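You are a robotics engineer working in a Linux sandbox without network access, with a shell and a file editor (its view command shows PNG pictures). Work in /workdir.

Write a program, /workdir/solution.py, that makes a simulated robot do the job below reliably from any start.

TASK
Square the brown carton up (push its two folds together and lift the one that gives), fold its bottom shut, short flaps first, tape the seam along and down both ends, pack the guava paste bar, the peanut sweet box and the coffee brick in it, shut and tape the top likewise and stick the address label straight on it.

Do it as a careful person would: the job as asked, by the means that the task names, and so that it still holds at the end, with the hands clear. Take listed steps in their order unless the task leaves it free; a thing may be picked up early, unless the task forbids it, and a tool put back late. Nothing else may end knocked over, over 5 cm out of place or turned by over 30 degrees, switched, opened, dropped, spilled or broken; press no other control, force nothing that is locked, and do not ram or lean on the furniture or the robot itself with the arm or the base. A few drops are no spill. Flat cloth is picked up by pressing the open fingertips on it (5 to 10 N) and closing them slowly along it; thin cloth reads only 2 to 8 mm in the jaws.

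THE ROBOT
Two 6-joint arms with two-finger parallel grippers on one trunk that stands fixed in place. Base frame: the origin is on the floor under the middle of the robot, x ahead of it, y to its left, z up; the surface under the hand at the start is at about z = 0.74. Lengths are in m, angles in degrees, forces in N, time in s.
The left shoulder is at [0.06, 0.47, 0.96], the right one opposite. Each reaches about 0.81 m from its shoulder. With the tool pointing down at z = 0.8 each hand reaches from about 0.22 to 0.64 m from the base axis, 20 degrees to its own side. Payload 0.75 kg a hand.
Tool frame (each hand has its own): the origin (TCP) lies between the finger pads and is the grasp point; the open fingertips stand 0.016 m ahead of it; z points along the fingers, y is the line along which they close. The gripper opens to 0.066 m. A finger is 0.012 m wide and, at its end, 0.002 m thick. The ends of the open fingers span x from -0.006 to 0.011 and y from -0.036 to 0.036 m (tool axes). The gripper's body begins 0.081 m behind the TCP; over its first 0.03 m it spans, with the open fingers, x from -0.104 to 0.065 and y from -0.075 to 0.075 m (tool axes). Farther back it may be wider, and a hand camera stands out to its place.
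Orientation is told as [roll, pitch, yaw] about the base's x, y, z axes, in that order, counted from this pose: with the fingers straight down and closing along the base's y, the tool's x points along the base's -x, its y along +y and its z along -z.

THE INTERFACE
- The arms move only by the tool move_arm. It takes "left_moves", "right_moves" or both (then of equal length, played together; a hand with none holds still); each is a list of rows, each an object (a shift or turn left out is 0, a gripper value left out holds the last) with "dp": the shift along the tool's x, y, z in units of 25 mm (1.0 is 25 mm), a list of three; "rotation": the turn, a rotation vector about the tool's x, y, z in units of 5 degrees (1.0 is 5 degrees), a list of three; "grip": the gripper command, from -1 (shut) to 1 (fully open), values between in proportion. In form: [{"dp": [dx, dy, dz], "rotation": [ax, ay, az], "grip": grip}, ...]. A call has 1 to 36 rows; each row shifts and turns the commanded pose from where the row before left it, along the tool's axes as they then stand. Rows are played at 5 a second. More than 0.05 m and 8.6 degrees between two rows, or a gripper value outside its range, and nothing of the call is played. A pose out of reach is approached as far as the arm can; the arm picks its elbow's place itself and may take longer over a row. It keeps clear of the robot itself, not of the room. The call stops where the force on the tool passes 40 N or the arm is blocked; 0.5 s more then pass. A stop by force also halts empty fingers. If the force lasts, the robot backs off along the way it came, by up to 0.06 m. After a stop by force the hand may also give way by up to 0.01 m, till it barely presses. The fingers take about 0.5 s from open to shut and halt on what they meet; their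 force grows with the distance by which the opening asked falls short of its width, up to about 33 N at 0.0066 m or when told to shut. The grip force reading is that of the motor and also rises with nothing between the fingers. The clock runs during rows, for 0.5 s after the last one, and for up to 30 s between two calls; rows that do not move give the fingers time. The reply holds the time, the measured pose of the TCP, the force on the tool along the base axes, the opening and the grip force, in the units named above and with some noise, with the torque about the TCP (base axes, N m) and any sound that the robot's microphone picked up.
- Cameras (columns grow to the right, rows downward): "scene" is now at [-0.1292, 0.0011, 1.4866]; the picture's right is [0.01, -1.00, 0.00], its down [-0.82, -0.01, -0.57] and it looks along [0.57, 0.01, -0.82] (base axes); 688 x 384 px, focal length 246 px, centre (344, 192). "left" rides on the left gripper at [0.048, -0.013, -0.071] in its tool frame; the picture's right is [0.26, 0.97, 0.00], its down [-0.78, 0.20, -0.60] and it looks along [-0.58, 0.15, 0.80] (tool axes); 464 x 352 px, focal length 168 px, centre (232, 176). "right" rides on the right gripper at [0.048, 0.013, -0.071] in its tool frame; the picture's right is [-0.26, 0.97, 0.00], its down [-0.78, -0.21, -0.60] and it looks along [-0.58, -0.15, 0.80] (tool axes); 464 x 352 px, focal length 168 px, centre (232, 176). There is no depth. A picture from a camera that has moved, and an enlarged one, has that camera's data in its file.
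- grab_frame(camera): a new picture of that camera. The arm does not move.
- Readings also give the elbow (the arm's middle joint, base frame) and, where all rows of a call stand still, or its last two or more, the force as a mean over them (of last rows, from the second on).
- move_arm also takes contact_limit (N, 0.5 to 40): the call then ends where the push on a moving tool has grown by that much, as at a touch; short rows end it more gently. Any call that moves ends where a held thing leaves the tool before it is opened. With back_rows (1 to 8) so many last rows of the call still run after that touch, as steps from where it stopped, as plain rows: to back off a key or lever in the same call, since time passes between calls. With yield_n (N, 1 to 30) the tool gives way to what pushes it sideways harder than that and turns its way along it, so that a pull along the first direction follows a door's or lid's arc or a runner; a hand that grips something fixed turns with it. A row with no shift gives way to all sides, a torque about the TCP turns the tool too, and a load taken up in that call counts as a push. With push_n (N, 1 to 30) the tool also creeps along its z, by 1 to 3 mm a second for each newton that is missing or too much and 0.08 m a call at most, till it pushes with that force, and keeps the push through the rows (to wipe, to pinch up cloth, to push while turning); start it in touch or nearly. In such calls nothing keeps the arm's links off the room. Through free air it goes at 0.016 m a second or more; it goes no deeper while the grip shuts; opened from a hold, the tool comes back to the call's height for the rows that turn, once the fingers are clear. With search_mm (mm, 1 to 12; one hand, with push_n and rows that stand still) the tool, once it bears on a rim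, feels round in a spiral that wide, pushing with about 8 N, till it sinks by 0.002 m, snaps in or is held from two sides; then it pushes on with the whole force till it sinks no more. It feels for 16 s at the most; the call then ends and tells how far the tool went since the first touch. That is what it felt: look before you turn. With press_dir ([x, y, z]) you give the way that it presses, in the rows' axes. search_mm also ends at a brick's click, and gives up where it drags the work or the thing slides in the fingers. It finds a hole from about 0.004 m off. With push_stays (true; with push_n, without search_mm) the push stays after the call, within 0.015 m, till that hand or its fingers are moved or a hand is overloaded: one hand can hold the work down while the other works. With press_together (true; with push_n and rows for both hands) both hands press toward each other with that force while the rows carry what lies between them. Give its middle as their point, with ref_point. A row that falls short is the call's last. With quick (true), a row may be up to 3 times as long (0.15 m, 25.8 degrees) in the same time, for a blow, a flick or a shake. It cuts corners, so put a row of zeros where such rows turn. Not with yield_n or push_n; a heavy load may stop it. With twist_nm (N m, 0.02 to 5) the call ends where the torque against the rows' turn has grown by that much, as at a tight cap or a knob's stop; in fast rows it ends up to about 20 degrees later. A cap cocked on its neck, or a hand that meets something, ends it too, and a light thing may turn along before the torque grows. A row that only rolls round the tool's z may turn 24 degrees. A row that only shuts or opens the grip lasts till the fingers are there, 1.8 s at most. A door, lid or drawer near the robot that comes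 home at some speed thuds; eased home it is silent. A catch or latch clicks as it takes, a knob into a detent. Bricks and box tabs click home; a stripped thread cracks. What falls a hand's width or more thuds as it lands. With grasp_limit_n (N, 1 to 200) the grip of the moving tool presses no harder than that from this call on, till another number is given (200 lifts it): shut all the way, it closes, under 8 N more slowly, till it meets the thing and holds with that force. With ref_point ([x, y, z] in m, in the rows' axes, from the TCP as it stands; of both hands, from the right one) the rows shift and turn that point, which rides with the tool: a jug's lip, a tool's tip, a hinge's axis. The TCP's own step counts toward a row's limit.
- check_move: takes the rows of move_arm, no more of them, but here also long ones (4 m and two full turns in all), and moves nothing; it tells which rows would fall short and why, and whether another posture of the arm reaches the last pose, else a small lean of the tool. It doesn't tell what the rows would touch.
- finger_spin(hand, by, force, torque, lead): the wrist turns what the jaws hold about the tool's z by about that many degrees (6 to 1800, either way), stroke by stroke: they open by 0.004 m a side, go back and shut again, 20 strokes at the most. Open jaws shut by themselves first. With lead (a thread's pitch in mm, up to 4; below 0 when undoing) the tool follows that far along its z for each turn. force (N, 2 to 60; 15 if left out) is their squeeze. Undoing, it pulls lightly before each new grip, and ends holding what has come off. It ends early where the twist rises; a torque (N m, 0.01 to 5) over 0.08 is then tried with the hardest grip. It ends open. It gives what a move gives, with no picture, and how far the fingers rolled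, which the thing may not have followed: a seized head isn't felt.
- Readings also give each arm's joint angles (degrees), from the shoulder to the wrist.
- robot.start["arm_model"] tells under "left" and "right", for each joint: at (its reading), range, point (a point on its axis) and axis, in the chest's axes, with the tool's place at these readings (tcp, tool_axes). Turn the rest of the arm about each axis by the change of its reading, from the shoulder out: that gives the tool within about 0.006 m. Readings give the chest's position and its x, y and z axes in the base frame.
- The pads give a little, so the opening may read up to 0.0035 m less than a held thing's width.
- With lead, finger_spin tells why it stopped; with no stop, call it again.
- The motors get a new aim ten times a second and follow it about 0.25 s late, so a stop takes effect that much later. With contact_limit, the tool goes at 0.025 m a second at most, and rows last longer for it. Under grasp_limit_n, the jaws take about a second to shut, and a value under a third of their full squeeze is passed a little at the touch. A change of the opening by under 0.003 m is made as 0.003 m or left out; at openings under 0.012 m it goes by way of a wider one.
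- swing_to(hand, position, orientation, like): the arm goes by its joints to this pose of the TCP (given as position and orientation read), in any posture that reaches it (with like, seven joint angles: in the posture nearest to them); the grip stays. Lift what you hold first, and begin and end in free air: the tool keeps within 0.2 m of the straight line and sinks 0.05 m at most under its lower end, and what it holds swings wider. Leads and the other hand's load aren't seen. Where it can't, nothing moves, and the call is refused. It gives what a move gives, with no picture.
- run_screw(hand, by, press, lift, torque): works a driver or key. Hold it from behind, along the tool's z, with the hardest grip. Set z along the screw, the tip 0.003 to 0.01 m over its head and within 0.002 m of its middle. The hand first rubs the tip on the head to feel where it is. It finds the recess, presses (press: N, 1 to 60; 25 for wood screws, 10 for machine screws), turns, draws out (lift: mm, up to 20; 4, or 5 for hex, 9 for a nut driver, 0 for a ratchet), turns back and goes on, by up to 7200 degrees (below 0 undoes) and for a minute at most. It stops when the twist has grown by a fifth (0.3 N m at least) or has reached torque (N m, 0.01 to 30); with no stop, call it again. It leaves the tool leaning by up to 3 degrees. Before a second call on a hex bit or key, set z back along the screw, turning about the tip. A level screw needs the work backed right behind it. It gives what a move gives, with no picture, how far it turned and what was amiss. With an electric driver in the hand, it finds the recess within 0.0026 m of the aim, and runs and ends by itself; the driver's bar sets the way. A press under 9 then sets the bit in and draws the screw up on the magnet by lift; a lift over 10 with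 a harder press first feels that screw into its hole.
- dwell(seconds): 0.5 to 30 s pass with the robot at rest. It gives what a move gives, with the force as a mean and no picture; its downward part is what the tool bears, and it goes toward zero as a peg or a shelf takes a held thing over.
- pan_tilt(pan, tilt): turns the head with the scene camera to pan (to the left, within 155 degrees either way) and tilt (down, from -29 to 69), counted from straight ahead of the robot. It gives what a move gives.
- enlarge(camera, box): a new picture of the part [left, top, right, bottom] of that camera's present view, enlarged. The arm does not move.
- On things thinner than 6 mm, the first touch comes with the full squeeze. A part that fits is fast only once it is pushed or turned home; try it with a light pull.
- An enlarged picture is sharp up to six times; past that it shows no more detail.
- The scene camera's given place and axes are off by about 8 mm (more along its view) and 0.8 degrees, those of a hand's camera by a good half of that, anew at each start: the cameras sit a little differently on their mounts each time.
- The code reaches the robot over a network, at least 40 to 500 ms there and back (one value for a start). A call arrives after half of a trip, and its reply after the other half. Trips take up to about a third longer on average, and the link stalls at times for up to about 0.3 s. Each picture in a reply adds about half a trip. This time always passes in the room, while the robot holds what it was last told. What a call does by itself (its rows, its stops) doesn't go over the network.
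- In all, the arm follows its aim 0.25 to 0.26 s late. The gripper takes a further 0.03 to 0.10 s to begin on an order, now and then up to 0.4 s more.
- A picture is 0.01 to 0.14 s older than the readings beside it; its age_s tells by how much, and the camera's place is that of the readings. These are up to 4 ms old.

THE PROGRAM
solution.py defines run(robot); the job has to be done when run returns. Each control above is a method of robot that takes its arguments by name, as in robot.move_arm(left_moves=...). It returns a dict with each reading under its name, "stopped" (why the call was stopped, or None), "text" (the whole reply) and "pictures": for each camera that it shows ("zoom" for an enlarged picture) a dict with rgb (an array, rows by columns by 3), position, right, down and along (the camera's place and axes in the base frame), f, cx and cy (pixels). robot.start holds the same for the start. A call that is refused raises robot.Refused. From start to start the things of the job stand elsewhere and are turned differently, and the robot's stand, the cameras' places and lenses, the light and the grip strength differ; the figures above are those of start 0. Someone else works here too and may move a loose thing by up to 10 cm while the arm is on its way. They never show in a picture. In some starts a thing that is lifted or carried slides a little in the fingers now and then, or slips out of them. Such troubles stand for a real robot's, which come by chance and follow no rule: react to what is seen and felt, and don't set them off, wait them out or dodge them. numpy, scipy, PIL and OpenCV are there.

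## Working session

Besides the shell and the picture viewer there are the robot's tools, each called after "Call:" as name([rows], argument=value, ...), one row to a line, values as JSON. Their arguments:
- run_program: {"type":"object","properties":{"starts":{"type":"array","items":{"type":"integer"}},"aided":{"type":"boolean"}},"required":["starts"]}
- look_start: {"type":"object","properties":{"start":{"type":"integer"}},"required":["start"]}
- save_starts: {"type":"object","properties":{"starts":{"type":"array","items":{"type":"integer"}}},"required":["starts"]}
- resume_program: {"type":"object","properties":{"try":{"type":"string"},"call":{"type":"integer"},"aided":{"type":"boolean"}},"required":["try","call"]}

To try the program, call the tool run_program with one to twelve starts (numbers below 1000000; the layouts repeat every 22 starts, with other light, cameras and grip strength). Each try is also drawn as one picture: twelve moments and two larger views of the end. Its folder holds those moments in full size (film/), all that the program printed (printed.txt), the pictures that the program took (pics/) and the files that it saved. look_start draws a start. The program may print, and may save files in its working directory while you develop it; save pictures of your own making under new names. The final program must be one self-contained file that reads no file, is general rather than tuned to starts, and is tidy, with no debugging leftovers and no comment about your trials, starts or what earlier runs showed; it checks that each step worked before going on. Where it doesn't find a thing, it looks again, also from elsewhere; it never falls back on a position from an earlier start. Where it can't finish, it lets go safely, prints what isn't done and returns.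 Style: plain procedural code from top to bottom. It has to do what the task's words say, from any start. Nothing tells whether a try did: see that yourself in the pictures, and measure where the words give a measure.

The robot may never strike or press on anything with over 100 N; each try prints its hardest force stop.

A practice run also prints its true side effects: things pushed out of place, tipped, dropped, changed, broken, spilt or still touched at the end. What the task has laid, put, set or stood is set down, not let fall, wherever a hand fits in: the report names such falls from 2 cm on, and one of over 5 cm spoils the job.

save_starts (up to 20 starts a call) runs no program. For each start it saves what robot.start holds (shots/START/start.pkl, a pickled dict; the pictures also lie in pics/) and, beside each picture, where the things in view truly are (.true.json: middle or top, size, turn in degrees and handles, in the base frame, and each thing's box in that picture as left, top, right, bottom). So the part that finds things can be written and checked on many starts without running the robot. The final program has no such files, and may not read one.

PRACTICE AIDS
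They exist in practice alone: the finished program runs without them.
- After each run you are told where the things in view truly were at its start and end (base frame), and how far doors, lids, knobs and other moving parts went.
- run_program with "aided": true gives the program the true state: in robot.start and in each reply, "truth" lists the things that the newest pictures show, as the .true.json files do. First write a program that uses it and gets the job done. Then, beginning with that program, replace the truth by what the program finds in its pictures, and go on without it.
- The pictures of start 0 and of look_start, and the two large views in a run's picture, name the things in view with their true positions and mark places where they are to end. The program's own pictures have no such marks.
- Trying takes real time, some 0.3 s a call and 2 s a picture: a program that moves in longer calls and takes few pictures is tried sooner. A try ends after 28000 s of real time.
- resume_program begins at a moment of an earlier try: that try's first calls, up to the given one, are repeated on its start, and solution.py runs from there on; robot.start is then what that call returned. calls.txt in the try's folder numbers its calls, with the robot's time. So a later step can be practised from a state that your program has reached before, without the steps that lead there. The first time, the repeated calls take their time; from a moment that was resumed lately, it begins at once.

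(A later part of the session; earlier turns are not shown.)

Call:
run_program(starts=[6005,6011,8013,8009,8008,8001,8032,8003])

```text
start 6005: the program ran to its end; ended at 1075 s after 667 calls; force stops 0; side effects: none; picture: runs/177_start6005/film.png
truly, at the start (base frame, m): guava paste bar middle [0.394, 0.377, 0.759], turned -115.0 degrees; brown carton inside top [0.455, 0.06, 0.828], turned -90.0 degrees; peanut sweet box middle [0.613, 0.382, 0.759], turned 148.0 degrees; coffee brick middle [0.683, 0.232, 0.761], turned -99.0 degrees; address label middle [0.575, -0.48, 0.815], turned -90.0 degrees; brown carton back bottom flap middle [0.406, -0.11, 0.752], turned to 0.0 degrees (shut 90.0, open 0.0); brown carton front bottom flap middle [0.406, 0.06, 0.742], turned to 0.0 degrees (shut 90.0, open 0.0); brown carton left bottom flap middle [0.41, 0.095, 0.749], turned to 0.0 degrees (shut 90.0, open 0.0); brown carton back wall middle [0.5, -0.11, 0.752], turned to 178.0 degrees (shut 90.0, open 0.0); brown carton left wall middle [0.5, 0.095, 0.749], turned to 2.0 degrees (shut 90.0, open 0.0); brown carton back top flap middle [0.594, -0.11, 0.752], turned to 0.0 degrees (shut 90.0, open 0.0)
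truly, at the end (base frame, m): brown carton middle [0.47, 0.043, 0.792], turned -23.0 degrees; guava paste bar middle [0.516, -0.062, 0.766], turned 66.0 degrees; brown carton inside top [0.435, -0.037, 0.748], turned -23.0 degrees; peanut sweet box middle [0.361, 0.009, 0.766], turned -110.0 degrees; coffee brick middle [0.442, -0.024, 0.764], turned 67.0 degrees; address label middle [0.422, -0.069, 0.845], turned -114.0 degrees; label feeder middle [0.601, -0.48, 0.777], turned -90.0 degrees; red tape gun middle [0.5, -0.327, 0.769], turned 1.0 degrees
truly, parts that move: brown carton back bottom flap turns from 90 (shut) to 0 (open) degrees: 0 at the start, -1.4 to 90.4 on the way, 90 at the end; brown carton front bottom flap turns from 90 (shut) to 0 (open) degrees: 0 at the start, -1.4 to 90.3 on the way, 90 at the end; brown carton left bottom flap turns from 90 (shut) to 0 (open) degrees: 0 at the start, 0 to 142.1 on the way, 89.7 at the end; brown carton back wall turns from 90 (shut) to 0 (open) degrees: 178 at the start, 45 to 178 on the way, 89.8 at the end; brown carton left wall turns from 90 (shut) to 0 (open) degrees: 2 at the start, 2 to 135 on the way, 90.2 at the end; brown carton back top flap turns from 90 (shut) to 0 (open) degrees: 0 at the start, -1.6 to 90.3 on the way, 90.2 at the end; brown carton right wall turns from 90 (shut) to 0 (open) degrees: 2 at the start, 2 to 135 on the way, 90.2 at the end; brown carton right top flap turns from 90 (shut) to 0 (open) degrees: -0 at the start, -0 to 128.8 on the way, 89.9 at the end
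gains {'scene': array([1.0936, 1.0012, 0.9133])}
ALL DONE 1074s

start 6011: the program ran to its end; ended at 939 s after 627 calls; force stops 0; side effects: none; picture: runs/177_start6011/film.png
truly, at the start (base frame, m): brown carton middle [0.386, 0.149, 0.742], turned -90.0 degrees; guava paste bar middle [0.328, 0.419, 0.759], turned 126.0 degrees; brown carton inside top [0.342, 0.149, 0.828], turned -90.0 degrees; peanut sweet box middle [0.555, 0.333, 0.759], turned -58.0 degrees; coffee brick middle [0.679, 0.294, 0.761], turned -110.0 degrees; address label middle [0.41, -0.486, 0.815], turned -89.0 degrees; brown carton back bottom flap middle [0.293, -0.021, 0.752], turned to 0.0 degrees (shut 90.0, open 0.0); brown carton left top flap middle [0.476, 0.185, 0.749], turned to 0.0 degrees (shut 90.0, open 0.0); brown carton left wall middle [0.386, 0.184, 0.749], turned to 2.0 degrees (shut 90.0, open 0.0); brown carton back wall middle [0.387, -0.021, 0.752], turned to 178.0 degrees (shut 90.0, open 0.0); brown carton front top flap middle [0.48, 0.149, 0.742], turned to 0.0 degrees (shut 90.0, open 0.0); brown carton left bottom flap middle [0.296, 0.184, 0.749], turned to 0.0 degrees (shut 90.0, open 0.0); brown carton back top flap middle [0.481, -0.02, 0.752], turned to 0.0 degrees (shut 90.0, open 0.0); brown carton front bottom flap middle [0.293, 0.148, 0.742], turned to 0.0 degrees (shut 90.0, open 0.0)
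truly, at the end (base frame, m): brown carton middle [0.466, 0.037, 0.792], turned -24.0 degrees; guava paste bar middle [0.518, -0.066, 0.766], turned 66.0 degrees; brown carton inside top [0.432, -0.043, 0.748], turned -24.0 degrees; peanut sweet box middle [0.353, 0.002, 0.766], turned 66.0 degrees; coffee brick middle [0.437, -0.03, 0.764], turned 66.0 degrees; address label middle [0.42, -0.083, 0.845], turned -113.0 degrees; label feeder middle [0.436, -0.485, 0.777], turned -89.0 degrees; red tape gun middle [0.499, -0.311, 0.769], turned -6.0 degrees
truly, parts that move: brown carton back bottom flap turns from 90 (shut) to 0 (open) degrees: 0 at the start, 0 to 90.4 on the way, 90 at the end; brown carton left top flap turns from 90 (shut) to 0 (open) degrees: 0 at the start, 0 to 130.2 on the way, 89.9 at the end; brown carton left wall turns from 90 (shut) to 0 (open) degrees: 2 at the start, 2 to 135 on the way, 90.6 at the end; brown carton back wall turns from 90 (shut) to 0 (open) degrees: 178 at the start, 45 to 178 on the way, 89.4 at the end; brown carton front top flap turns from 90 (shut) to 0 (open) degrees: 0 at the start, -1.5 to 90.3 on the way, 90.2 at the end; brown carton left bottom flap turns from 90 (shut) to 0 (open) degrees: 0 at the start, 0 to 143.7 on the way, 89.7 at the end; brown carton back top flap turns from 90 (shut) to 0 (open) degrees: 0 at the start, -1 to 90.3 on the way, 90.1 at the end; brown carton front bottom flap turns from 90 (shut) to 0 (open) degrees: 0 at the start, 0 to 90.3 on the way, 90 at the end
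gains {'scene': array([0.8943, 1.0109, 1.1061])}
ALL DONE 938s

start 8013: the program ran to its end; ended at 934 s after 652 calls; force stops 0; side effects: none; picture: runs/177_start8013/film.png
truly, at the start (base frame, m): guava paste bar middle [0.328, 0.419, 0.759], turned 126.0 degrees; brown carton inside top [0.342, 0.149, 0.828], turned -90.0 degrees; peanut sweet box middle [0.555, 0.333, 0.759], turned -58.0 degrees; coffee brick middle [0.679, 0.294, 0.761], turned -110.0 degrees; address label middle [0.41, -0.486, 0.815], turned -89.0 degrees; brown carton back wall middle [0.387, -0.021, 0.752], turned to 178.0 degrees (shut 90.0, open 0.0); brown carton back bottom flap middle [0.293, -0.021, 0.752], turned to 0.0 degrees (shut 90.0, open 0.0); brown carton back top flap middle [0.481, -0.02, 0.752], turned to 0.0 degrees (shut 90.0, open 0.0); brown carton front bottom flap middle [0.293, 0.148, 0.742], turned to 0.0 degrees (shut 90.0, open 0.0); brown carton left wall middle [0.386, 0.184, 0.749], turned to 2.0 degrees (shut 90.0, open 0.0); brown carton left bottom flap middle [0.296, 0.184, 0.749], turned to 0.0 degrees (shut 90.0, open 0.0); brown carton front top flap middle [0.48, 0.149, 0.742], turned to 0.0 degrees (shut 90.0, open 0.0); brown carton left top flap middle [0.476, 0.185, 0.749], turned to 0.0 degrees (shut 90.0, open 0.0); red tape gun middle [0.495, -0.309, 0.769], turned -5.0 degrees
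truly, at the end (base frame, m): brown carton middle [0.469, 0.038, 0.792], turned -24.0 degrees; guava paste bar middle [0.517, -0.062, 0.766], turned -112.0 degrees; brown carton inside top [0.434, -0.041, 0.748], turned -24.0 degrees; peanut sweet box middle [0.359, 0.007, 0.766], turned 67.0 degrees; coffee brick middle [0.44, -0.027, 0.764], turned 66.0 degrees; address label middle [0.418, -0.077, 0.845], turned -114.0 degrees; label feeder middle [0.436, -0.485, 0.777], turned -89.0 degrees; red tape gun middle [0.5, -0.31, 0.769], turned -5.0 degrees
truly, parts that move: brown carton back wall turns from 90 (shut) to 0 (open) degrees: 178 at the start, 45 to 178 on the way, 90.3 at the end; brown carton back bottom flap turns from 90 (shut) to 0 (open) degrees: 0 at the start, 0 to 90.4 on the way, 90 at the end; brown carton back top flap turns from 90 (shut) to 0 (open) degrees: 0 at the start, -2.3 to 90.3 on the way, 90.1 at the end; brown carton front bottom flap turns from 90 (shut) to 0 (open) degrees: 0 at the start, 0 to 90.3 on the way, 90 at the end; brown carton left wall turns from 90 (shut) to 0 (open) degrees: 2 at the start, 2 to 135 on the way, 89.7 at the end; brown carton left bottom flap turns from 90 (shut) to 0 (open) degrees: 0 at the start, 0 to 143.9 on the way, 89.7 at the end; brown carton front top flap turns from 90 (shut) to 0 (open) degrees: 0 at the start, -1.5 to 90.3 on the way, 90.2 at the end; brown carton left top flap turns from 90 (shut) to 0 (open) degrees: 0 at the start, 0 to 130 on the way, 89.9 at the end
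gains {'scene': array([0.9709, 0.9846, 1.0461])}
TROUBLE #289 437s the left arm met something | pack:1625 place:1585 swing:295 reaches:291
ALL DONE 934s

start 8009: the program ran to its end; ended at 335 s after 255 calls; force stops 1, the hardest at 41 N; side effects: yd carton left top is still touched; picture: runs/177_start8009/film.png
truly, at the start (base frame, m): guava paste bar middle [0.355, 0.343, 0.759], turned 89.0 degrees; brown carton inside top [0.455, 0.06, 0.828], turned -90.0 degrees; peanut sweet box middle [0.623, 0.376, 0.759], turned -100.0 degrees; coffee brick middle [0.682, 0.245, 0.761], turned 6.0 degrees; address label middle [0.575, -0.48, 0.815], turned -90.0 degrees; brown carton back bottom flap middle [0.406, -0.11, 0.752], turned to 0.0 degrees (shut 90.0, open 0.0); brown carton front bottom flap middle [0.406, 0.06, 0.742], turned to 0.0 degrees (shut 90.0, open 0.0); brown carton back wall middle [0.5, -0.11, 0.752], turned to 178.0 degrees (shut 90.0, open 0.0); brown carton left bottom flap middle [0.41, 0.095, 0.749], turned to 0.0 degrees (shut 90.0, open 0.0); brown carton left wall middle [0.5, 0.095, 0.749], turned to 2.0 degrees (shut 90.0, open 0.0); brown carton back top flap middle [0.594, -0.11, 0.752], turned to 0.0 degrees (shut 90.0, open 0.0); brown carton front top flap middle [0.594, 0.06, 0.742], turned to 0.0 degrees (shut 90.0, open 0.0); brown carton left top flap middle [0.59, 0.095, 0.749], turned to 0.0 degrees (shut 90.0, open 0.0); red tape gun middle [0.499, -0.326, 0.769], turned 2.0 degrees
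truly, at the end (base frame, m): brown carton middle [0.452, -0.153, 0.876], turned -35.0 degrees; guava paste bar middle [0.355, 0.343, 0.759], turned 89.0 degrees; brown carton inside top [0.501, -0.081, 0.921], turned -35.0 degrees; peanut sweet box middle [0.623, 0.376, 0.759], turned -100.0 degrees; coffee brick middle [0.682, 0.245, 0.761], turned 6.0 degrees; address label middle [0.575, -0.48, 0.815], turned -90.0 degrees; brown carton right wall middle [0.622, -0.172, 0.876], turned to 69.6 degrees (shut 90.0, open 0.0); brown carton left wall middle [0.423, -0.032, 0.876], turned to 69.6 degrees (shut 90.0, open 0.0); brown carton right top flap middle [0.622, -0.172, 0.787], turned to -0.0 degrees (shut 90.0, open 0.0); brown carton left top flap middle [0.423, -0.033, 0.787], turned to 1.1 degrees (shut 90.0, open 0.0); brown carton right bottom flap middle [0.624, -0.175, 0.966], turned to -3.6 degrees (shut 90.0, open 0.0); red tape gun middle [0.499, -0.326, 0.769], turned 2.0 degrees; brown carton back wall middle [0.593, -0.052, 0.876], turned to 110.4 degrees (shut 90.0, open 0.0); brown carton back top flap middle [0.593, -0.053, 0.783], turned to 0.6 degrees (shut 90.0, open 0.0); brown carton left bottom flap middle [0.423, -0.033, 0.966], turned to 1.3 degrees (shut 90.0, open 0.0); brown carton front top flap middle [0.452, -0.152, 0.783], turned to 0.5 degrees (shut 90.0, open 0.0)
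truly, parts that move: brown carton back bottom flap turns from 90 (shut) to 0 (open) degrees: 0 at the start, 0 to 48.5 on the way, 16.7 at the end; brown carton front bottom flap turns from 90 (shut) to 0 (open) degrees: 0 at the start, 0 to 1.3 on the way, 0.2 at the end; brown carton back wall turns from 90 (shut) to 0 (open) degrees: 178 at the start, 45 to 178 on the way, 110.4 at the end; brown carton left bottom flap turns from 90 (shut) to 0 (open) degrees: 0 at the start, 0 to 3 on the way, 1.3 at the end; brown carton left wall turns from 90 (shut) to 0 (open) degrees: 2 at the start, 2 to 135 on the way, 69.6 at the end; brown carton back top flap turns from 90 (shut) to 0 (open) degrees: 0 at the start, -0.7 to 2 on the way, 0.6 at the end; brown carton front top flap turns from 90 (shut) to 0 (open) degrees: 0 at the start, 0 to 1.6 on the way, 0.5 at the end; brown carton left top flap turns from 90 (shut) to 0 (open) degrees: 0 at the start, 0 to 2.9 on the way, 1.1 at the end
gains {'scene': array([0.9516, 1.0011, 1.0497])}
TROUBLE #119 142s the carton does not stay square | square:944
TROUBLE #130 157s a move was cut short (stopped in row 7 (left hand): the force on the tool passed its limit at 41 N (the readings are from after the stop)) | square:940 open_up:896 land_at_folds:880
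TROUBLE #184 241s a move was cut short (right hand out of reach, approached as far as the arm can) | fold_long:1156 carry:1025
TROUBLE #197 259s a move was cut short (right hand out of reach, approached as far as the arm can) | fold_long:1156 carry:1025
TROUBLE #210 277s a move was cut short (right hand out of reach, approached as far as the arm can) | fold_long:1156 carry:1025
TROUBLE #223 296s a move was cut short (right hand out of reach, approached as far as the arm can) | fold_long:1156 carry:1025
TROUBLE #238 316s a move was cut short (right hand out of reach, approached as far as the arm can) | fold_long:1156 carry:1025
ABORT step 4 Trouble('a move was cut short (right hand out of reach, approached as far as the arm can)') fold_long:1156 carry:1025

start 8008: the program ran to its end; ended at 1014 s after 654 calls; force stops 0; side effects: none; picture: runs/177_start8008/film.png
truly, at the start (base frame, m): guava paste bar middle [0.307, 0.355, 0.759], turned 1.0 degrees; brown carton inside top [0.405, 0.11, 0.828], turned -90.0 degrees; peanut sweet box middle [0.461, 0.325, 0.759], turned -27.0 degrees; coffee brick middle [0.645, 0.319, 0.761], turned 19.0 degrees; address label middle [0.525, -0.43, 0.815], turned -90.0 degrees; brown carton left bottom flap middle [0.36, 0.145, 0.749], turned to 0.0 degrees (shut 90.0, open 0.0); brown carton back bottom flap middle [0.356, -0.06, 0.752], turned to 0.0 degrees (shut 90.0, open 0.0); brown carton left wall middle [0.45, 0.145, 0.749], turned to 2.0 degrees (shut 90.0, open 0.0); brown carton front bottom flap middle [0.356, 0.11, 0.742], turned to 0.0 degrees (shut 90.0, open 0.0); brown carton back wall middle [0.45, -0.06, 0.752], turned to 178.0 degrees (shut 90.0, open 0.0); brown carton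 left top flap middle [0.54, 0.145, 0.749], turned to 0.0 degrees (shut 90.0, open 0.0); brown carton front top flap middle [0.544, 0.11, 0.742], turned to 0.0 degrees (shut 90.0, open 0.0); brown carton back top flap middle [0.544, -0.06, 0.752], turned to 0.0 degrees (shut 90.0, open 0.0); red tape gun middle [0.449, -0.276, 0.769], turned 2.0 degrees
truly, at the end (base frame, m): brown carton middle [0.471, 0.043, 0.792], turned -24.0 degrees; guava paste bar middle [0.517, -0.062, 0.766], turned -111.0 degrees; brown carton inside top [0.435, -0.036, 0.748], turned -24.0 degrees; peanut sweet box middle [0.367, 0.006, 0.766], turned 71.0 degrees; coffee brick middle [0.443, -0.024, 0.764], turned 66.0 degrees; address label middle [0.426, -0.07, 0.845], turned -114.0 degrees; label feeder middle [0.551, -0.43, 0.777], turned -90.0 degrees; red tape gun middle [0.448, -0.279, 0.769], turned 1.0 degrees
truly, parts that move: brown carton left bottom flap turns from 90 (shut) to 0 (open) degrees: 0 at the start, 0 to 144.3 on the way, 89.7 at the end; brown carton back bottom flap turns from 90 (shut) to 0 (open) degrees: 0 at the start, 0 to 90.3 on the way, 90 at the end; brown carton left wall turns from 90 (shut) to 0 (open) degrees: 2 at the start, 2 to 135 on the way, 89.9 at the end; brown carton front bottom flap turns from 90 (shut) to 0 (open) degrees: 0 at the start, 0 to 90.3 on the way, 90 at the end; brown carton back wall turns from 90 (shut) to 0 (open) degrees: 178 at the start, 45 to 178 on the way, 90.1 at the end; brown carton left top flap turns from 90 (shut) to 0 (open) degrees: 0 at the start, 0 to 128.1 on the way, 89.9 at the end; brown carton front top flap turns from 90 (shut) to 0 (open) degrees: 0 at the start, -1.5 to 90.3 on the way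, 90.2 at the end; brown carton back top flap turns from 90 (shut) to 0 (open) degrees: 0 at the start, -2.6 to 90.3 on the way, 90.1 at the end
gains {'scene': array([1.0768, 1.0058, 0.9233])}
ALL DONE 1013s

start 8001: the program ran to its end; ended at 975 s after 686 calls; force stops 0; side effects: none; picture: runs/177_start8001/film.png
truly, at the start (base frame, m): guava paste bar middle [0.323, 0.377, 0.759], turned 45.0 degrees; brown carton inside top [0.405, 0.11, 0.828], turned -90.0 degrees; peanut sweet box middle [0.44, 0.335, 0.759], turned -94.0 degrees; coffee brick middle [0.635, 0.339, 0.761], turned -147.0 degrees; address label middle [0.525, -0.43, 0.815], turned -90.0 degrees; brown carton back bottom flap middle [0.356, -0.06, 0.752], turned to 0.0 degrees (shut 90.0, open 0.0); brown carton back wall middle [0.45, -0.06, 0.752], turned to 178.0 degrees (shut 90.0, open 0.0); brown carton front bottom flap middle [0.356, 0.11, 0.742], turned to 0.0 degrees (shut 90.0, open 0.0); brown carton left bottom flap middle [0.36, 0.145, 0.749], turned to 0.0 degrees (shut 90.0, open 0.0); brown carton back top flap middle [0.544, -0.06, 0.752], turned to 0.0 degrees (shut 90.0, open 0.0); brown carton left wall middle [0.45, 0.145, 0.749], turned to 2.0 degrees (shut 90.0, open 0.0); red tape gun middle [0.449, -0.276, 0.769], turned 2.0 degrees; brown carton left top flap middle [0.54, 0.145, 0.749], turned to 0.0 degrees (shut 90.0, open 0.0)
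truly, at the end (base frame, m): brown carton middle [0.465, 0.043, 0.792], turned -22.0 degrees; guava paste bar middle [0.514, -0.055, 0.766], turned -110.0 degrees; brown carton inside top [0.432, -0.037, 0.748], turned -22.0 degrees; peanut sweet box middle [0.356, 0.008, 0.766], turned 68.0 degrees; coffee brick middle [0.439, -0.023, 0.764], turned -112.0 degrees; address label middle [0.423, -0.075, 0.845], turned -112.0 degrees; label feeder middle [0.551, -0.43, 0.777], turned -90.0 degrees; red tape gun middle [0.452, -0.274, 0.769], turned 1.0 degrees
truly, parts that move: brown carton back bottom flap turns from 90 (shut) to 0 (open) degrees: 0 at the start, 0 to 90.4 on the way, 90 at the end; brown carton back wall turns from 90 (shut) to 0 (open) degrees: 178 at the start, 45 to 178 on the way, 90 at the end; brown carton front bottom flap turns from 90 (shut) to 0 (open) degrees: 0 at the start, -1.1 to 90.3 on the way, 90 at the end; brown carton left bottom flap turns from 90 (shut) to 0 (open) degrees: 0 at the start, 0 to 143.5 on the way, 89.7 at the end; brown carton back top flap turns from 90 (shut) to 0 (open) degrees: 0 at the start, -0.9 to 90.3 on the way, 90.2 at the end; brown carton left wall turns from 90 (shut) to 0 (open) degrees: 2 at the start, 2 to 135 on the way, 90 at the end; brown carton left top flap turns from 90 (shut) to 0 (open) degrees: 0 at the start, 0 to 129.4 on the way, 89.9 at the end; brown carton front top flap turns from 90 (shut) to 0 (open) degrees: 0 at the start, -1.5 to 90.3 on the way, 90.2 at the end
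gains {'scene': array([1.0163, 0.9871, 0.9969])}
TROUBLE #378 545s something was moved while the hand was on its way | pack:1624 pick:1555 stays:778
ALL DONE 975s

start 8032: the program ran to its end; ended at 1526 s after 808 calls; force stops 1, the hardest at 40 N; side effects: none; picture: runs/177_start8032/film.png
truly, at the start (base frame, m): brown carton middle [0.357, 0.129, 0.742], turned -83.0 degrees; guava paste bar middle [0.324, 0.401, 0.759], turned 149.0 degrees; brown carton inside top [0.313, 0.124, 0.828], turned -83.0 degrees; peanut sweet box middle [0.45, 0.343, 0.759], turned -88.0 degrees; coffee brick middle [0.685, 0.3, 0.761], turned 19.0 degrees; address label middle [0.424, -0.438, 0.815], turned -117.0 degrees; brown carton back bottom flap middle [0.285, -0.05, 0.752], turned to 0.0 degrees (shut 90.0, open 0.0); brown carton back wall middle [0.378, -0.039, 0.752], turned to 178.0 degrees (shut 90.0, open 0.0); brown carton left wall middle [0.353, 0.164, 0.749], turned to 2.0 degrees (shut 90.0, open 0.0); brown carton left top flap middle [0.442, 0.175, 0.749], turned to 0.0 degrees (shut 90.0, open 0.0); brown carton front bottom flap middle [0.264, 0.118, 0.742], turned to 0.0 degrees (shut 90.0, open 0.0); brown carton left bottom flap middle [0.264, 0.153, 0.749], turned to 0.0 degrees (shut 90.0, open 0.0); brown carton back top flap middle [0.471, -0.028, 0.752], turned to 0.0 degrees (shut 90.0, open 0.0); brown carton front top flap middle [0.451, 0.141, 0.742], turned to 0.0 degrees (shut 90.0, open 0.0); red tape gun middle [0.434, -0.256, 0.769], turned -5.0 degrees
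truly, at the end (base frame, m): brown carton middle [0.473, 0.039, 0.792], turned -23.0 degrees; guava paste bar middle [0.524, -0.059, 0.766], turned -116.0 degrees; brown carton inside top [0.439, -0.041, 0.748], turned -23.0 degrees; peanut sweet box middle [0.372, 0.002, 0.766], turned -109.0 degrees; coffee brick middle [0.445, -0.028, 0.764], turned 67.0 degrees; address label middle [0.432, -0.08, 0.845], turned -114.0 degrees; label feeder middle [0.447, -0.449, 0.777], turned -117.0 degrees; red tape gun middle [0.433, -0.255, 0.769], turned -5.0 degrees
truly, parts that move: brown carton back bottom flap turns from 90 (shut) to 0 (open) degrees: 0 at the start, -0.1 to 90.3 on the way, 90 at the end; brown carton back wall turns from 90 (shut) to 0 (open) degrees: 178 at the start, 45 to 178 on the way, 90.1 at the end; brown carton left wall turns from 90 (shut) to 0 (open) degrees: 2 at the start, 2 to 135 on the way, 89.9 at the end; brown carton left top flap turns from 90 (shut) to 0 (open) degrees: 0 at the start, -0.8 to 128 on the way, 89.9 at the end; brown carton front bottom flap turns from 90 (shut) to 0 (open) degrees: 0 at the start, -1.3 to 90.3 on the way, 90 at the end; brown carton left bottom flap turns from 90 (shut) to 0 (open) degrees: 0 at the start, 0 to 140.9 on the way, 89.7 at the end; brown carton back top flap turns from 90 (shut) to 0 (open) degrees: 0 at the start, -2.7 to 90.3 on the way, 90.1 at the end; brown carton front top flap turns from 90 (shut) to 0 (open) degrees: 0 at the start, -1 to 90.3 on the way, 90.2 at the end
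gains {'scene': array([1.0586, 0.9919, 0.9524])}
TROUBLE #93 167s the carton does not stay square | square:944
TROUBLE #143 245s a move was cut short (stopped in row 3 (right hand): the force on the tool passed its limit at 40 N (the readings are from after the stop)) | square:940 open_up:906
TROUBLE #610 1166s the tape gun has slid in the fingers | tape:1491 run_tape:1423 see_gun:1219
fetch [ 0.4306 -0.2519 -5.1552] 0 0.084 0.144 0.153
ALL DONE 1524s

start 8003: the program ran to its end; ended at 975 s after 705 calls; force stops 0; side effects: none; picture: runs/177_start8003/film.png
truly, at the start (base frame, m): brown carton middle [0.442, 0.033, 0.742], turned -77.0 degrees; guava paste bar middle [0.387, 0.344, 0.759], turned -101.0 degrees; brown carton inside top [0.399, 0.023, 0.828], turned -77.0 degrees; peanut sweet box middle [0.527, 0.366, 0.759], turned -174.0 degrees; coffee brick middle [0.678, 0.248, 0.761], turned 118.0 degrees; address label middle [0.654, -0.488, 0.815], turned -122.0 degrees; brown carton left bottom flap middle [0.347, 0.047, 0.749], turned to 0.0 degrees (shut 90.0, open 0.0); brown carton front bottom flap middle [0.351, 0.012, 0.742], turned to 0.0 degrees (shut 90.0, open 0.0); brown carton back bottom flap middle [0.39, -0.153, 0.752], turned to 0.0 degrees (shut 90.0, open 0.0); brown carton left top flap middle [0.522, 0.088, 0.749], turned to 0.0 degrees (shut 90.0, open 0.0); brown carton left wall middle [0.434, 0.068, 0.749], turned to 2.0 degrees (shut 90.0, open 0.0); brown carton back wall middle [0.481, -0.132, 0.752], turned to 178.0 degrees (shut 90.0, open 0.0); brown carton front top flap middle [0.534, 0.055, 0.742], turned to 0.0 degrees (shut 90.0, open 0.0); brown carton back top flap middle [0.572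, -0.111, 0.752], turned to 0.0 degrees (shut 90.0, open 0.0)
truly, at the end (base frame, m): brown carton middle [0.473, 0.036, 0.792], turned -25.0 degrees; guava paste bar middle [0.52, -0.064, 0.766], turned -116.0 degrees; brown carton inside top [0.436, -0.043, 0.748], turned -25.0 degrees; peanut sweet box middle [0.363, 0.004, 0.766], turned -117.0 degrees; coffee brick middle [0.438, -0.028, 0.764], turned -115.0 degrees; address label middle [0.428, -0.076, 0.845], turned -115.0 degrees; label feeder middle [0.676, -0.502, 0.777], turned -122.0 degrees; red tape gun middle [0.533, -0.296, 0.769], turned -7.0 degrees
truly, parts that move: brown carton left bottom flap turns from 90 (shut) to 0 (open) degrees: 0 at the start, 0 to 143.2 on the way, 89.7 at the end; brown carton front bottom flap turns from 90 (shut) to 0 (open) degrees: 0 at the start, -0.2 to 90.3 on the way, 90 at the end; brown carton back bottom flap turns from 90 (shut) to 0 (open) degrees: 0 at the start, 0 to 90.3 on the way, 90 at the end; brown carton left top flap turns from 90 (shut) to 0 (open) degrees: 0 at the start, 0 to 128.2 on the way, 89.9 at the end; brown carton left wall turns from 90 (shut) to 0 (open) degrees: 2 at the start, 2 to 135 on the way, 90.4 at the end; brown carton back wall turns from 90 (shut) to 0 (open) degrees: 178 at the start, 45 to 178 on the way, 89.6 at the end; brown carton front top flap turns from 90 (shut) to 0 (open) degrees: 0 at the start, -1.2 to 90.3 on the way, 90.2 at the end; brown carton back top flap turns from 90 (shut) to 0 (open) degrees: 0 at the start, -1.4 to 90.3 on the way, 90.2 at the end
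gains {'scene': array([0.9428, 0.9885, 1.0729])}
TROUBLE #351 502s a move was cut short (stopped in row 4 (left hand): the held thing left the tool) | pack:1624 pick:1565
TROUBLE #367 517s something was moved while the hand was on its way | pack:1624 pick:1555 stays:778
ALL DONE 974s
```

```bash
cd /workdir/dev; cut -c1-210 ../runs/177_start8009/log.txt | sed -n 3,110p; ls ../runs/177_start8009/*.png; sed -n 1,200p sq.py
```

```text
sightings 14 CAL [{'left': [0.304, 0.2752, 0.1769, 0.9532, 0.8963, -0.2444], 'right': [0.8528, 0.4629, -0.2822, -0.5212, -1.3537, 1.6273]}, {'left': [0.0014, -0.0011, -0.0121, 0.198, 0.3801, 0.191], 'right': [0
STEP 1 #38 58s squaring the carton up []
   seen brown1 scene [497  62   1   0] moved [ 23 -30   1  -2] vis 0.98 col 0.97 spilt 0.00
   seen brown1 scene [496  65   1  -3] moved [ 0  2  0 -3] vis 0.98 col 0.97 spilt 0.00
   seen red3 scene [ 501 -320    2    5] moved [-1  3  2  5] vis 0.99 col 0.95 spilt 0.04
   seen red3 scene [ 501 -320    2    7] moved [0 0 0 2] vis 0.99 col 0.95 spilt 0.04
   seen red1 scene [349 344  89] moved [ 1 -1 -1] vis 0.96 col 0.96 spilt 0.00
   seen red1 scene [348 343  88] moved [ 0 -1  0] vis 0.96 col 0.96 spilt 0.00
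   seen orange1 scene [614 380  79] moved [1 0 4] vis 0.97 col 0.93 spilt 0.00
   seen orange1 scene [614 380  79] moved [0 0 0] vis 0.97 col 0.93 spilt 0.00
   seen green1 scene [676 252   9] moved [15  3 -6] vis 0.98 col 0.91 spilt 0.00
   seen green1 scene [676 252   9] moved [0 0 0] vis 0.98 col 0.91 spilt 0.00
   room [ 0.496  0.065  1.257 -3.279] [ 0.023 -0.004] [0.495 0.085 0.   ] [0.006 0.015]
   seen stays brown1 scene [496  66   1] moved [0 1 0] vis 0.92 col 0.98 spilt 0.00
onflat 72s |l 492 148 764 lag -1,0,12 F-2,1,8 |r 499 -168 769 lag -1,-2,8 F-3,-2,5  
slid 75s |l 497 163 764 lag -6,5,13 F-1,-2,9 |r 498 -148 769 lag -6,-1,8 F-6,-7,10  
   seen brown1 scene [500  77   1   1] moved [ 19 -30   1  -1] vis 0.98 col 0.97 spilt 0.00
   seen brown1 scene [500  74   1  -3] moved [ 0 -3  0 -4] vis 0.98 col 0.97 spilt 0.00
   room [ 0.5    0.074  0.881 -3.424] [0.015 0.005] [0.5   0.074 0.881] [0.015 0.005]
   seen stays brown1 scene [500  75   1  -3] moved [0 1 0 0] vis 0.98 col 0.97 spilt 0.00
table 94s |l 500 214 755 lag -2,0,6 F0,1,11 |r 529 -225 764 lag 2,-0,7 F-5,-2,6  
squeezed 97s |l 503 206 756 lag -5,-0,4 F-4,21,11 |r 537 -214 765 lag -6,-1,6 F-2,-20,8  
   7 420 0 None [-5. -0.  4.] [-4.  0. 13.] [-2. 19. 11.] [  4. -15.  -6.] [ 28.  38.  91.   1.  31. 101.] 18.0
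   14 420 2 None [-5. -0.  4.] [-4.  2. 11.] [-6. 20. 11.] [  0. -18.  -5.] [ 29.  36.  90.   1.  34. 101.] 17.2
   24 420 8 None [-5. -0.  4.] [-10.   8.   7.] [ 2. 13. 10.] [ -0. -15.  -2.] [30. 34. 88.  5. 36. 82.] 14.0
   30 420 17 None [-9. -4.  3.] [-7.  4.  5.] [12. 10. -1.] [10. -8.  1.] [31. 32. 90.  8. 36. 71.] 12.2
   36 420 24 None [-11.  -7.   3.] [-9.  4.  4.] [11.  9. -3.] [ 8. -7.  2.] [32. 29. 91. 12. 37. 58.] 10.5
   41 420 40 None [-7. -9.  8.] [-7.  0.  1.] [11.  9. -6.] [ 4. -7.  2.] [32. 28. 92. 15. 37. 48.] 9.5
   46 420 50 None [ -9. -12.  10.] [-8.  3.  1.] [12.  6. -7.] [ 4. -8.  4.] [32. 27. 92. 19. 38. 37.] 8.5
   51 420 77 None [-1. -4. 14.] [-8. -3. -4.] [ 10.   4. -10.] [ 6. -3.  4.] [33. 26. 93. 24. 39. 26.] 8.3
   57 420 85 None [-0. -7. 17.] [-11.  -1.  -4.] [ 10.   5. -13.] [ 6. -6.  6.] [33. 22. 97. 27. 39. 17.] 8.1
   64 420 87 None [ -2. -12.  19.] [-14.   4.  -1.] [ 12.   7. -17.] [ 5. -7.  6.] [ 35.  18. 101.  26.  37.  20.] 7.8
   72 420 94 None [ -6. -13.  16.] [-15.   5.  -3.] [ 3. 12. -5.] [ 5. -9.  8.] [ 37.  14. 106.  25.  35.  23.] 7.5
upright5 114s |l 418 138 774 lag 2,1,11 F3,2,-1 |r 426 -93 919 lag -10,-8,-4 F-1,-5,10  
press 116s |l 418 138 774 lag 2,1,11 F2,2,-2 |r 427 -88 918 lag -11,-12,-3 F2,-1,14  
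over 129s |r 421 24 877 lag 1,3,5 F-5,-8,4  
   seen brown1 scene [440 789 -12 107] moved [-62 149 -27  17] vis 0.75 col 1.00 spilt 0.30
   seen brown1 scene [410 811   4 108] moved [-31  22  16   0] vis 0.62 col 1.00 spilt 0.36
   seen brown1 scene [ 584  147    4 -175] moved [-258   28   49 -205] vis 0.95 col 0.79 spilt 0.00
   seen brown1 scene [615   3  77  55] moved [-183 -141   47   53] vis 0.66 col 0.88 spilt 0.07
   seen brown1 scene [ 771   -5  -96 -296] moved [ -10  -98  -51 -356] vis 0.81 col 0.93 spilt 0.33
   seen brown1 scene [ 612    3  -89 -229] moved [-159    8    7   67] vis 1.00 col 1.00 spilt 0.50
   seen brown1 scene [442 788 -12 107] moved [-62 150 -27  17] vis 0.76 col 1.00 spilt 0.28
   seen brown1 scene [403 811   1 105] moved [-39  22  13  -2] vis 0.62 col 1.00 spilt 0.34
   seen brown1 scene [ 585  147    3 -174] moved [-257   29   48 -204] vis 0.94 col 0.79 spilt 0.00
   seen brown1 scene [614   2  77  56] moved [-183 -142   47   54] vis 0.66 col 0.88 spilt 0.07
   seen brown1 scene [ 771   -4  -96 -439] moved [ -10  -98  -51 -499] vis 0.81 col 0.93 spilt 0.33
   seen brown1 scene [ 611   23  -89 -385] moved [-160   27    7   54] vis 1.00 col 1.00 spilt 0.34
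square 142s   
TROUBLE #119 142s the carton does not stay square | square:944
at 142s |l 386 528 1099 lag -0,-0,-0 F2,0,-4 |r 386 -527 1096 lag -0,-1,2 F7,-1,2  
   seen brown1 scene [ 585  147    3 -164] moved [-257   29   48 -194] vis 0.94 col 0.79 spilt 0.00
   seen brown1 scene [537   7  80  45] moved [-261 -137   50   43] vis 0.73 col 0.89 spilt 0.06
   seen brown1 scene [696  14 -89  31] moved [-85 -80 -44 -29] vis 0.88 col 0.93 spilt 0.10
   seen brown1 scene [611  13 -88  20] moved [-85  -2   0 -11] vis 0.97 col 1.00 spilt 0.14
  !reach left [0.5588 0.1355 0.8592] [-32.  68.  16.  -6. 105. 145.]
   seen stays brown1 scene [604  13 -87   3] moved [ -7   0   2 -17] vis 0.54 col 1.00 spilt 0.40
  !reach left [0.7496 0.0163 0.8204] [-32.  73.  16.  -6. 100. 146.]
  stop: row 7 (left hand): passed its limit at 41 N 
TROUBLE #130 157s a move was cut short (stopped in row 7 (left hand): the force on the tool passed its limit at 41 N (the readings are from after the stop)) | square:940 open_up:896 land_at_folds:880
at 157s |l 558 147 836 lag 0,0,0 F-12,8,0 |r 309 -15 828 lag 0,0,0 F-3,-3,-1  
  !reach left [0.5608 0.1498 0.8654] [-30.  67.  16.  -7.  99. 147.]
  !reach left [0.5522 0.1594 0.9246] [-30.  61.  16.  -7. 105. 147.]
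   seen brown1 scene [472  -1   5  88] moved [-108  -18    5   -2] vis 0.95 col 0.99 spilt 0.11
   seen brown1 scene [464   1   6  88] moved [-8  3  1 -1] vis 0.95 col 0.99 spilt 0.07
STEP 2 #140 168s standing it on end []
   seen brown1 scene [468  -1   5  88] moved [-98 -32 -10  -2] vis 0.95 col 0.99 spilt 0.11
   seen brown1 scene [464   3   6  87] moved [-4  4  1 -1] vis 0.95 col 0.99 spilt 0.07
   seen stays brown1 scene [464   2   7  88] moved [0 0 0 1] vis 0.96 col 0.99 spilt 0.06
clamp 186s |l 459 134 868 lag -9,1,1 F-3,14,6 w58.5 |r 490 -145 868 lag -10,4,0 F1,-13,4 w58.5  
clamp 187s |l 454 135 888 lag -4,0,6 F6,11,-9 w59.0 |r 485 -144 890 lag -5,3,3 F10,-12,-8 w59.0  
clamp 192s |l 461 131 900 lag -1,2,1 F-7,15,4 w59.0 |r 464 -150 897 lag -4,5,4 F0,-13,1 w58.8  
clamp 195s |l 462 131 877 lag -2,2,-3 F-3,13,5 w59.3 |r 463 -149 873 lag -3,4,1 F-5,-13,4 w58.8  
   seen brown5 scene [417  -5   0] moved [-3 -5  0] vis 0.88 col 0.97 spilt 0.08
STEP 3 #157 198s folding the bottom short flaps [[0.4168117318603691, -0.005070274921604641, 0.30286739722507705], 0.187, 0, 0, 0]
   seen brown5 scene [417  -5   0] moved [0 0 0] vis 0.87 col 0.97 spilt 0.08
   seen stays brown5 scene [417  -5   0] moved [0 0 0] vis 0.88 col 0.97 spilt 0.08
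short 216s |l 419 94 905 lag -6,-6,0 F-5,4,0 |r 420 -105 904 lag -6,7,1 F-4,-3,0  
shorts 225s   
STEP 4 #174 231s folding the bottom long flaps [[0.41716722699120196, -0.00511603594405296, 0.15375368580509557], 0.187, 80, 0, 0]
   seen brown5 scene [512 -29   7] moved [ 95 -24   6] vis 0.93 col 0.83 spilt 0.16
   seen brown5 scene [544 -22   9 -24] moved [ 25   3   8 -24] vis 0.83 col 0.88 spilt 0.22
   seen brown5 scene [526 -35  71  54] moved [  7 -10  25   2] vis 0.96 col 0.96 spilt 0.31
   seen brown5 scene [526 -36  71  53] moved [ 0 -1  0 -1] vis 0.96 col 0.96 spilt 0.31
  !reach right [ 0.6101 -0.211   0.8858] [ 12.  71.  16.  46. 100. -95.]
   seen stays brown5 scene [527 -35  71] moved [1 0 0] vis 0.96 col 0.96 spilt 0.31
  !reach right [ 0.6217 -0.1874  0.8675] [ 14.  72.  16.  46.  98. -95.]
[('right hand out of reach, approached as far as the arm can', 'row 6 (row 6: joint 2 at its end (1 is at the shoulder); short by 0.01 m and 0.0 degrees)')]
  stop: right hand out of reach, approached as far as the arm can
TROUBLE #184 241s a move was cut short (right hand out of reach, approached as far as the arm can) | fold_long:1156 carry:1025
at 241s |l 439 81 834 lag 0,0,0 F-5,4,4 |r 586 -169 841 lag 0,0,0 F1,0,2  
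  !reach right [ 0.5938 -0.1887  0.8615] [ 14.  73.  16.  46.  96. -95.]
   seen brown5 scene [534 -52  69] moved [  8 -17  -2] vis 0.96 col 0.96 spilt 0.30
  !reach right [ 0.6147 -0.2301  0.8861] [ 10.  71.  16.  46. 101. -95.]
   seen stays brown5 scene [533 -52  69] moved [-1  0  0] vis 0.97 col 0.96 spilt 0.30
  !reach right [ 0.6245 -0.2073  0.8675] [ 12.  72.  16.  46.  98. -95.]
[('right hand out of reach, approached as far as the arm can', 'row 6 (row 6: joint 2 at its end (1 is at the shoulder); short by 0.01 m and 0.0 degrees)')]
  stop: right hand out of reach, approached as far as the arm can
TROUBLE #197 259s a move was cut short (right hand out of reach, approached as far as the arm can) | fold_long:1156 carry:1025
at 259s |l 451 68 834 lag 0,0,0 F-5,6,4 |r 593 -185 838 lag 0,0,0 F-11,-3,2  
  !reach right [ 0.6006 -0.205   0.8594] [ 13.  73.  16.  45.  97. -95.]
   seen brown5 scene [542 -67  67] moved [  8 -15  -1] vis 0.97 col 0.96 spilt 0.28
  !reach right [ 0.6192 -0.2467  0.8861] [  8.  70.  16.  46. 101. -95.]
   seen stays brown5 scene [541 -67  67] moved [-1  1  0] vis 0.97 col 0.96 spilt 0.28
  !reach right [ 0.6289 -0.2244  0.8675] [ 10.  72.  16.  46.  98. -95.]
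[('right hand out of reach, approached as far as the arm can', 'row 5 (row 5: joint 2 at its end (1 is at the shoulder); short by 0.01 m and 0.0 degrees)')]
  stop: right hand out of reach, approached as far as the arm can
TROUBLE #210 277s a move was cut short (right hand out of reach, approached as far as the arm can) | fold_long:1156 carry:1025
../runs/177_start8009/film.png
../runs/177_start8009/s01_table.png
../runs/177_start8009/s02_poor_brown1.png
../runs/177_start8009/s03_poor_brown1.png
../runs/177_start8009/s04_poor_brown1.png
../runs/177_start8009/s05_poor_brown1.png
../runs/177_start8009/s06_trouble.png
../runs/177_start8009/s07_poor_brown1.png
../runs/177_start8009/s08_poor_brown1.png
../runs/177_start8009/s09_trouble.png
../runs/177_start8009/s10_stand.png
../runs/177_start8009/s11_poor_brown5.png
../runs/177_start8009/s12_poor_brown5.png
../runs/177_start8009/s13_trouble.png
../runs/177_start8009/s14_trouble.png
../runs/177_start8009/s15_trouble.png
../runs/177_start8009/s16_trouble.png
../runs/177_start8009/s17_trouble.png


# ---------------------------------------------------------------- squaring

MIDDLE, FLAT = V(0.42, 0.0, TABLE), 2


def both(value):
    return dict.fromkeys(HANDS, value)


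def outline(parts):
    """Points along the edges of a thing, as seen from above."""
    hulls = [cv2.convexHull(points[:, :2].astype('f'))[:, 0] for _, points in parts]
    return np.concatenate([np.linspace(hull, np.roll(hull, 1, 0), 1 + 48 // len(hull)).reshape(-1, 2) for hull in hulls])


def room(x, others):
    """How far other things are from the flat carton, and how far from the fingers that will square it."""
    points = (others - x[:2]) @ rot(Z, x[2])[:2, :2]
    def gap(low, high):
        d = np.maximum(low - points, points - high)
        return (np.linalg.norm(np.maximum(d, 0), axis=1) + np.minimum(d.max(1), 0)).min()
    return gap(V(-0.135, -0.293), V(0.135, 0.123)), min(gap(V(-0.022, 0), V(0.022, 0.17)), gap(V(-0.055, -0.325), V(0.075, 0)))


def best_place(x, others):
    """The nearest place to which the flat carton can be slid so that the fingers have room and the arms reach well."""
    def merit(goal):
        brushes = min(room(x + (goal - x) * t, others)[0] for t in (0.5, 1)) - min(room(x, others)[0], 0.005)
        return (min(room(goal, others)[1], 0.008) + 2 * min(brushes, 0) - 0.001 * max(abs(goal[2]) - 10, 0)
                - 0.03 * np.linalg.norm((goal - x) * (1, 1, 0.003)) - 0.003 * np.any(goal != x))
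    return max([x] + [V(a, x[1] + b, yaw) for a in np.arange(0.375, max(x[0], 0.39), 0.015)
                      for b in np.arange(-0.06, 0.061, 0.01) for yaw in (-10, -5, 0, 5, 10)], key=merit)


def slide_flat(start, goal):
    """Slide the flat carton with the fingertips on it."""
    def hands(x, z):
        return {h: poke(V(*x[:2], TABLE + z) + v * along(x[2] + 90), -SIDE[h] * 50, 20) for h, v in zip(HANDS, (0.08, -0.23))}
    down = {'push_n': 5, 'press_dir': list(aim(0, 20).T @ -Z)}
    for h in HANDS:
        swing(h, hands(start, 0.15)[h])
    move(**hands(start, 0.06), grips=both(-1))
    stays(tube, start, 0.9, trust=400)
    move(**hands(start, 0.024), speed=0.04, hold=1)
    learn(*HANDS)
    move(**hands(start, 0.022), hold=10, **down); sh('onflat',*HANDS,a=True)
    drag = {h: 2 * unit(hands(goal, 0)[h][0] - hands(start, 0)[h][0]) for h in HANDS}
    move(**hands(start + 0.15 * (goal - start), 0.022), speed=0.03, push=drag, **down)
    move(**hands(goal, 0.022), speed=0.04, hold=2, **down); sh('slid',*HANDS,a=True)
    move(**hands(goal, 0.058), speed=0.05, push=both(0 * Z))
    withdraw()


def stop_pose(c, yaw, tilt, out=0.0, up=0.0):
    """The left hand's shut fingers against the left fold of the lying carton."""
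    u = along(yaw)
    return tip(c + (0.124 + out) * along(yaw + 90) + (0.002 + up) * Z, frame(rot(u, -tilt) @ -Z, u))


def hook_pose(c, yaw, angle, out=0.0, up=0.0):
    """The right hand's open jaws at the right fold, when that is raised by the angle."""
    u, v = along(yaw), along(yaw + 90)
    roll, tilt, lean, under = (np.interp(angle, (0, 14, 55, 90), k) for k in (
        (-75, -75, 0, 0), (20, 20, 28, 28), (-5, -5, 10, 15), (0.012, 0.012, 0.028, 0.031)))
    R = rot(Z, yaw + roll) @ rot(X, tilt) @ DOWN @ rot(Y, -lean)
    fold = c - 0.12 * v + 0.0035 * Z + 0.17 * rot(u, -angle) @ -v
    inward = np.interp(angle, (14, 55, 65, 90, 125), (-0.005, 0.014, 0.01, -0.0035, -0.024))
    return tip(fold + (0.0035 - under + up) * Z + (inward - out) * v + 0.034 * R[:, 1], R)


def find_lying():
    """The middle and turn of the lying carton, and how far it is open."""
    return find('carton', tube, [(yaw, angle) for yaw in range(-45, 46, 15) for angle in (2, 30, 60, 90)], 0, 0.9)


def make_room(x):
    """Slide the flat carton to where there is room to square it."""
    others = outline(lying_gun(*find_gun()[0]) + [part for name in GOODS for part in ware(name)(*find_ware(name))])
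    for _ in range(2):
        goal = best_place(x[:3], others); tell('room', x, room(x, others), goal, room(goal, others))
        if np.linalg.norm((goal - x[:3]) * (1, 1, 0.002)) > 0.008:
            slide_flat(x[:3], goal)
            x = find_lying()
    return x


def land_at_folds(x, angle):
    """Set the left hand on the table behind the left fold, and the right one beside the right fold."""
    c, yaw, out = V(*x[:2], TABLE), x[2], 0.01 + 0.0005 * angle
    swing('left', stop_pose(c, yaw, 10, 0.012, 0.15))
    swing('right', hook_pose(c, yaw, angle, out, 0.15 - 0.001 * angle))
    move(stop_pose(c, yaw, 10, 0.012, 0.07), hook_pose(c, yaw, angle, out, 0.07), grips={'left': -1, 'right': 1})
    stays(tube, x, 0.9, trust=400)
    for out in (out, out + 0.008):
        move(stop_pose(c, yaw, 10, 0.012, 0.022), hook_pose(c, yaw, angle, out, 0.022 if angle == FLAT else 0.004), speed=0.05)
        learn(*HANDS)
        move(stop_pose(c, yaw, 15, 0.012, 0.004), hook_pose(c, yaw, angle, out, 0.004) if angle == FLAT else None, speed=0.04, push_n=4, hold=5); sh('table',*HANDS); snap('table',c-0.08*Y)
        if angle != FLAT or lag('right')[2] > -0.002:
            return


def open_up(x):
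    """Push the folds together and lift the right one, till the walls stand upright in the middle of the table."""
    def squeeze(f, left, right):
        return {'left': -f * along(yaw + 90) - left * Z, 'right': f * along(yaw + 90) - right * Z}
    def span():
        (p, R), (q, Q) = now('left'), now('right')
        return np.linalg.norm(p + TIP * R[:, 2] - q - Q @ V(0, -0.034, TIP))
    start = c, yaw = V(*x[:2], TABLE), x[2]
    first = x[3] if x[3] >= 12 else FLAT
    land_at_folds(x, first)
    if first == FLAT:
        move(stop_pose(c, yaw, 27, 0, 0.004), hook_pose(c, yaw, FLAT, 0, 0.004), speed=0.02, push_n=4, push=squeeze(4, 0, 0), hold=2)
        move(stop_pose(c, yaw, 27, 0, 0.004), hook_pose(c, yaw, FLAT, 0, 0.004), push=squeeze(18, 2, 0), hold=4); sh('squeezed',*HANDS,a=True)
    flat, angles = span(), (7, 14, 24, 30, 36, 41, 46, 51, 57, 64, 72)
    for angle in [a for a in angles if a > min(first, 70)]:
        f, t = np.interp(angle, (14, 24, 36, 46, 72), (18, 14, 10.5, 8.5, 7.5)), np.interp(angle, (24, 50, 72), (0, 0.3, 1))
        c, yaw = start[0] + t * (MIDDLE - start[0]), start[1] * (1 - t)
        up = np.interp(angle, (36, 62), (0, 0.03))
        f = min(f, 0.058 / give('right', along(yaw + 90))) if angle > 7 else f
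        move(stop_pose(c, yaw, 27 + 25 * t, 0.002 * t - up / np.tan(np.radians(angle)), 0.004 + up), hook_pose(c, yaw, angle, 0, 0.004),
             speed=0.04, turn=15, push=squeeze(f, 2 - 2 * t, 0)); tell(angle, round(1000*flat), round(1000*(flat-span())), T.get('left wall',{}).get('now'), (lag('left')*1000).round(), (lag('right')*1000).round(), force('left').round(), force('right').round(), S['q']['right'].round(), round(f,1))
        if first == FLAT and angle == 36 and not (0.008 < flat - span() < 0.045 and lag('left')[2] > -0.008):
            move([stop_pose(c, yaw, 27, 0, 0.004)], [hook_pose(c, yaw, a, 0, 0.004) for a in (24, 14, 4)], speed=0.07, push=squeeze(4, 0, 0))
            move(stop_pose(c, yaw, 15, 0.012, 0.01), hook_pose(c, yaw, FLAT, 0.01, 0.01), speed=0.04, push=both(0 * Z))
            raise Trouble('the carton does not open')
    for f in (5, 7, 9, 11):
        move(stop_pose(c, yaw, 55, 0.002, 0.034), hook_pose(c, yaw, 90), speed=0.06, push=squeeze(f, 0, 2)); sh('upright%d'%f,*HANDS,a=True)
        if (lag('right') - lag('left')) @ Y < 0:
            break
    go('right', S['goal']['right'], push_n=13, press_dir=list(S['goal']['right'][1].T @ -Z), hold=7); sh('press',*HANDS,a=True)
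    require(abs(lag('right')[2]) < 0.02, "the carton's corner is not between the fingers")
    go('left', [stop_pose(c, yaw, 55, 0.02, 0.04), stop_pose(c, yaw, 50, 0.04, 0.09), stop_pose(c, yaw, 40, 0.15, 0.15)], push=0 * Z)


def overbend():
    """With the right hand on the carton's upper corner, lean the walls so far over that they spring back to square."""
    def leaning(angle, tilt=8):
        R = rot(X, tilt) @ DOWN @ rot(Y, -20)
        return tip(finger + 0.17 * (rot(X, -angle) @ -Y - Z) - 0.034 * R[:, 1], R)
    p, R = now('right')
    finger = p + R @ V(0, 0.034, TIP)
    settle('right', -13 * Z)
    go('right', [leaning(95, 18), leaning(104)], push_n=12, speed=0.04)
    settle('right', -11 * Z)
    go('right', [leaning(a) for a in (111, 118, 125, 132)], speed=0.05, push=-3 * Z, hold=30); sh('over','right',a=True)
    go('right', [leaning(a) for a in (115, 105, 95)], speed=0.05, push=0 * Z)
    shift('right', V(0, -0.02, 0.06))
    shift('right', V(0, -0.15, 0.03))


def square():
    x = find_lying()
    if x[3] < 75:
        open_up(make_room(x) if x[3] < 12 else x)
        overbend()
        withdraw()
        x = find_lying(); sh('square',a=True)
    require(75 <= x[3] < 108, 'the carton does not stay square')
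    return x
```

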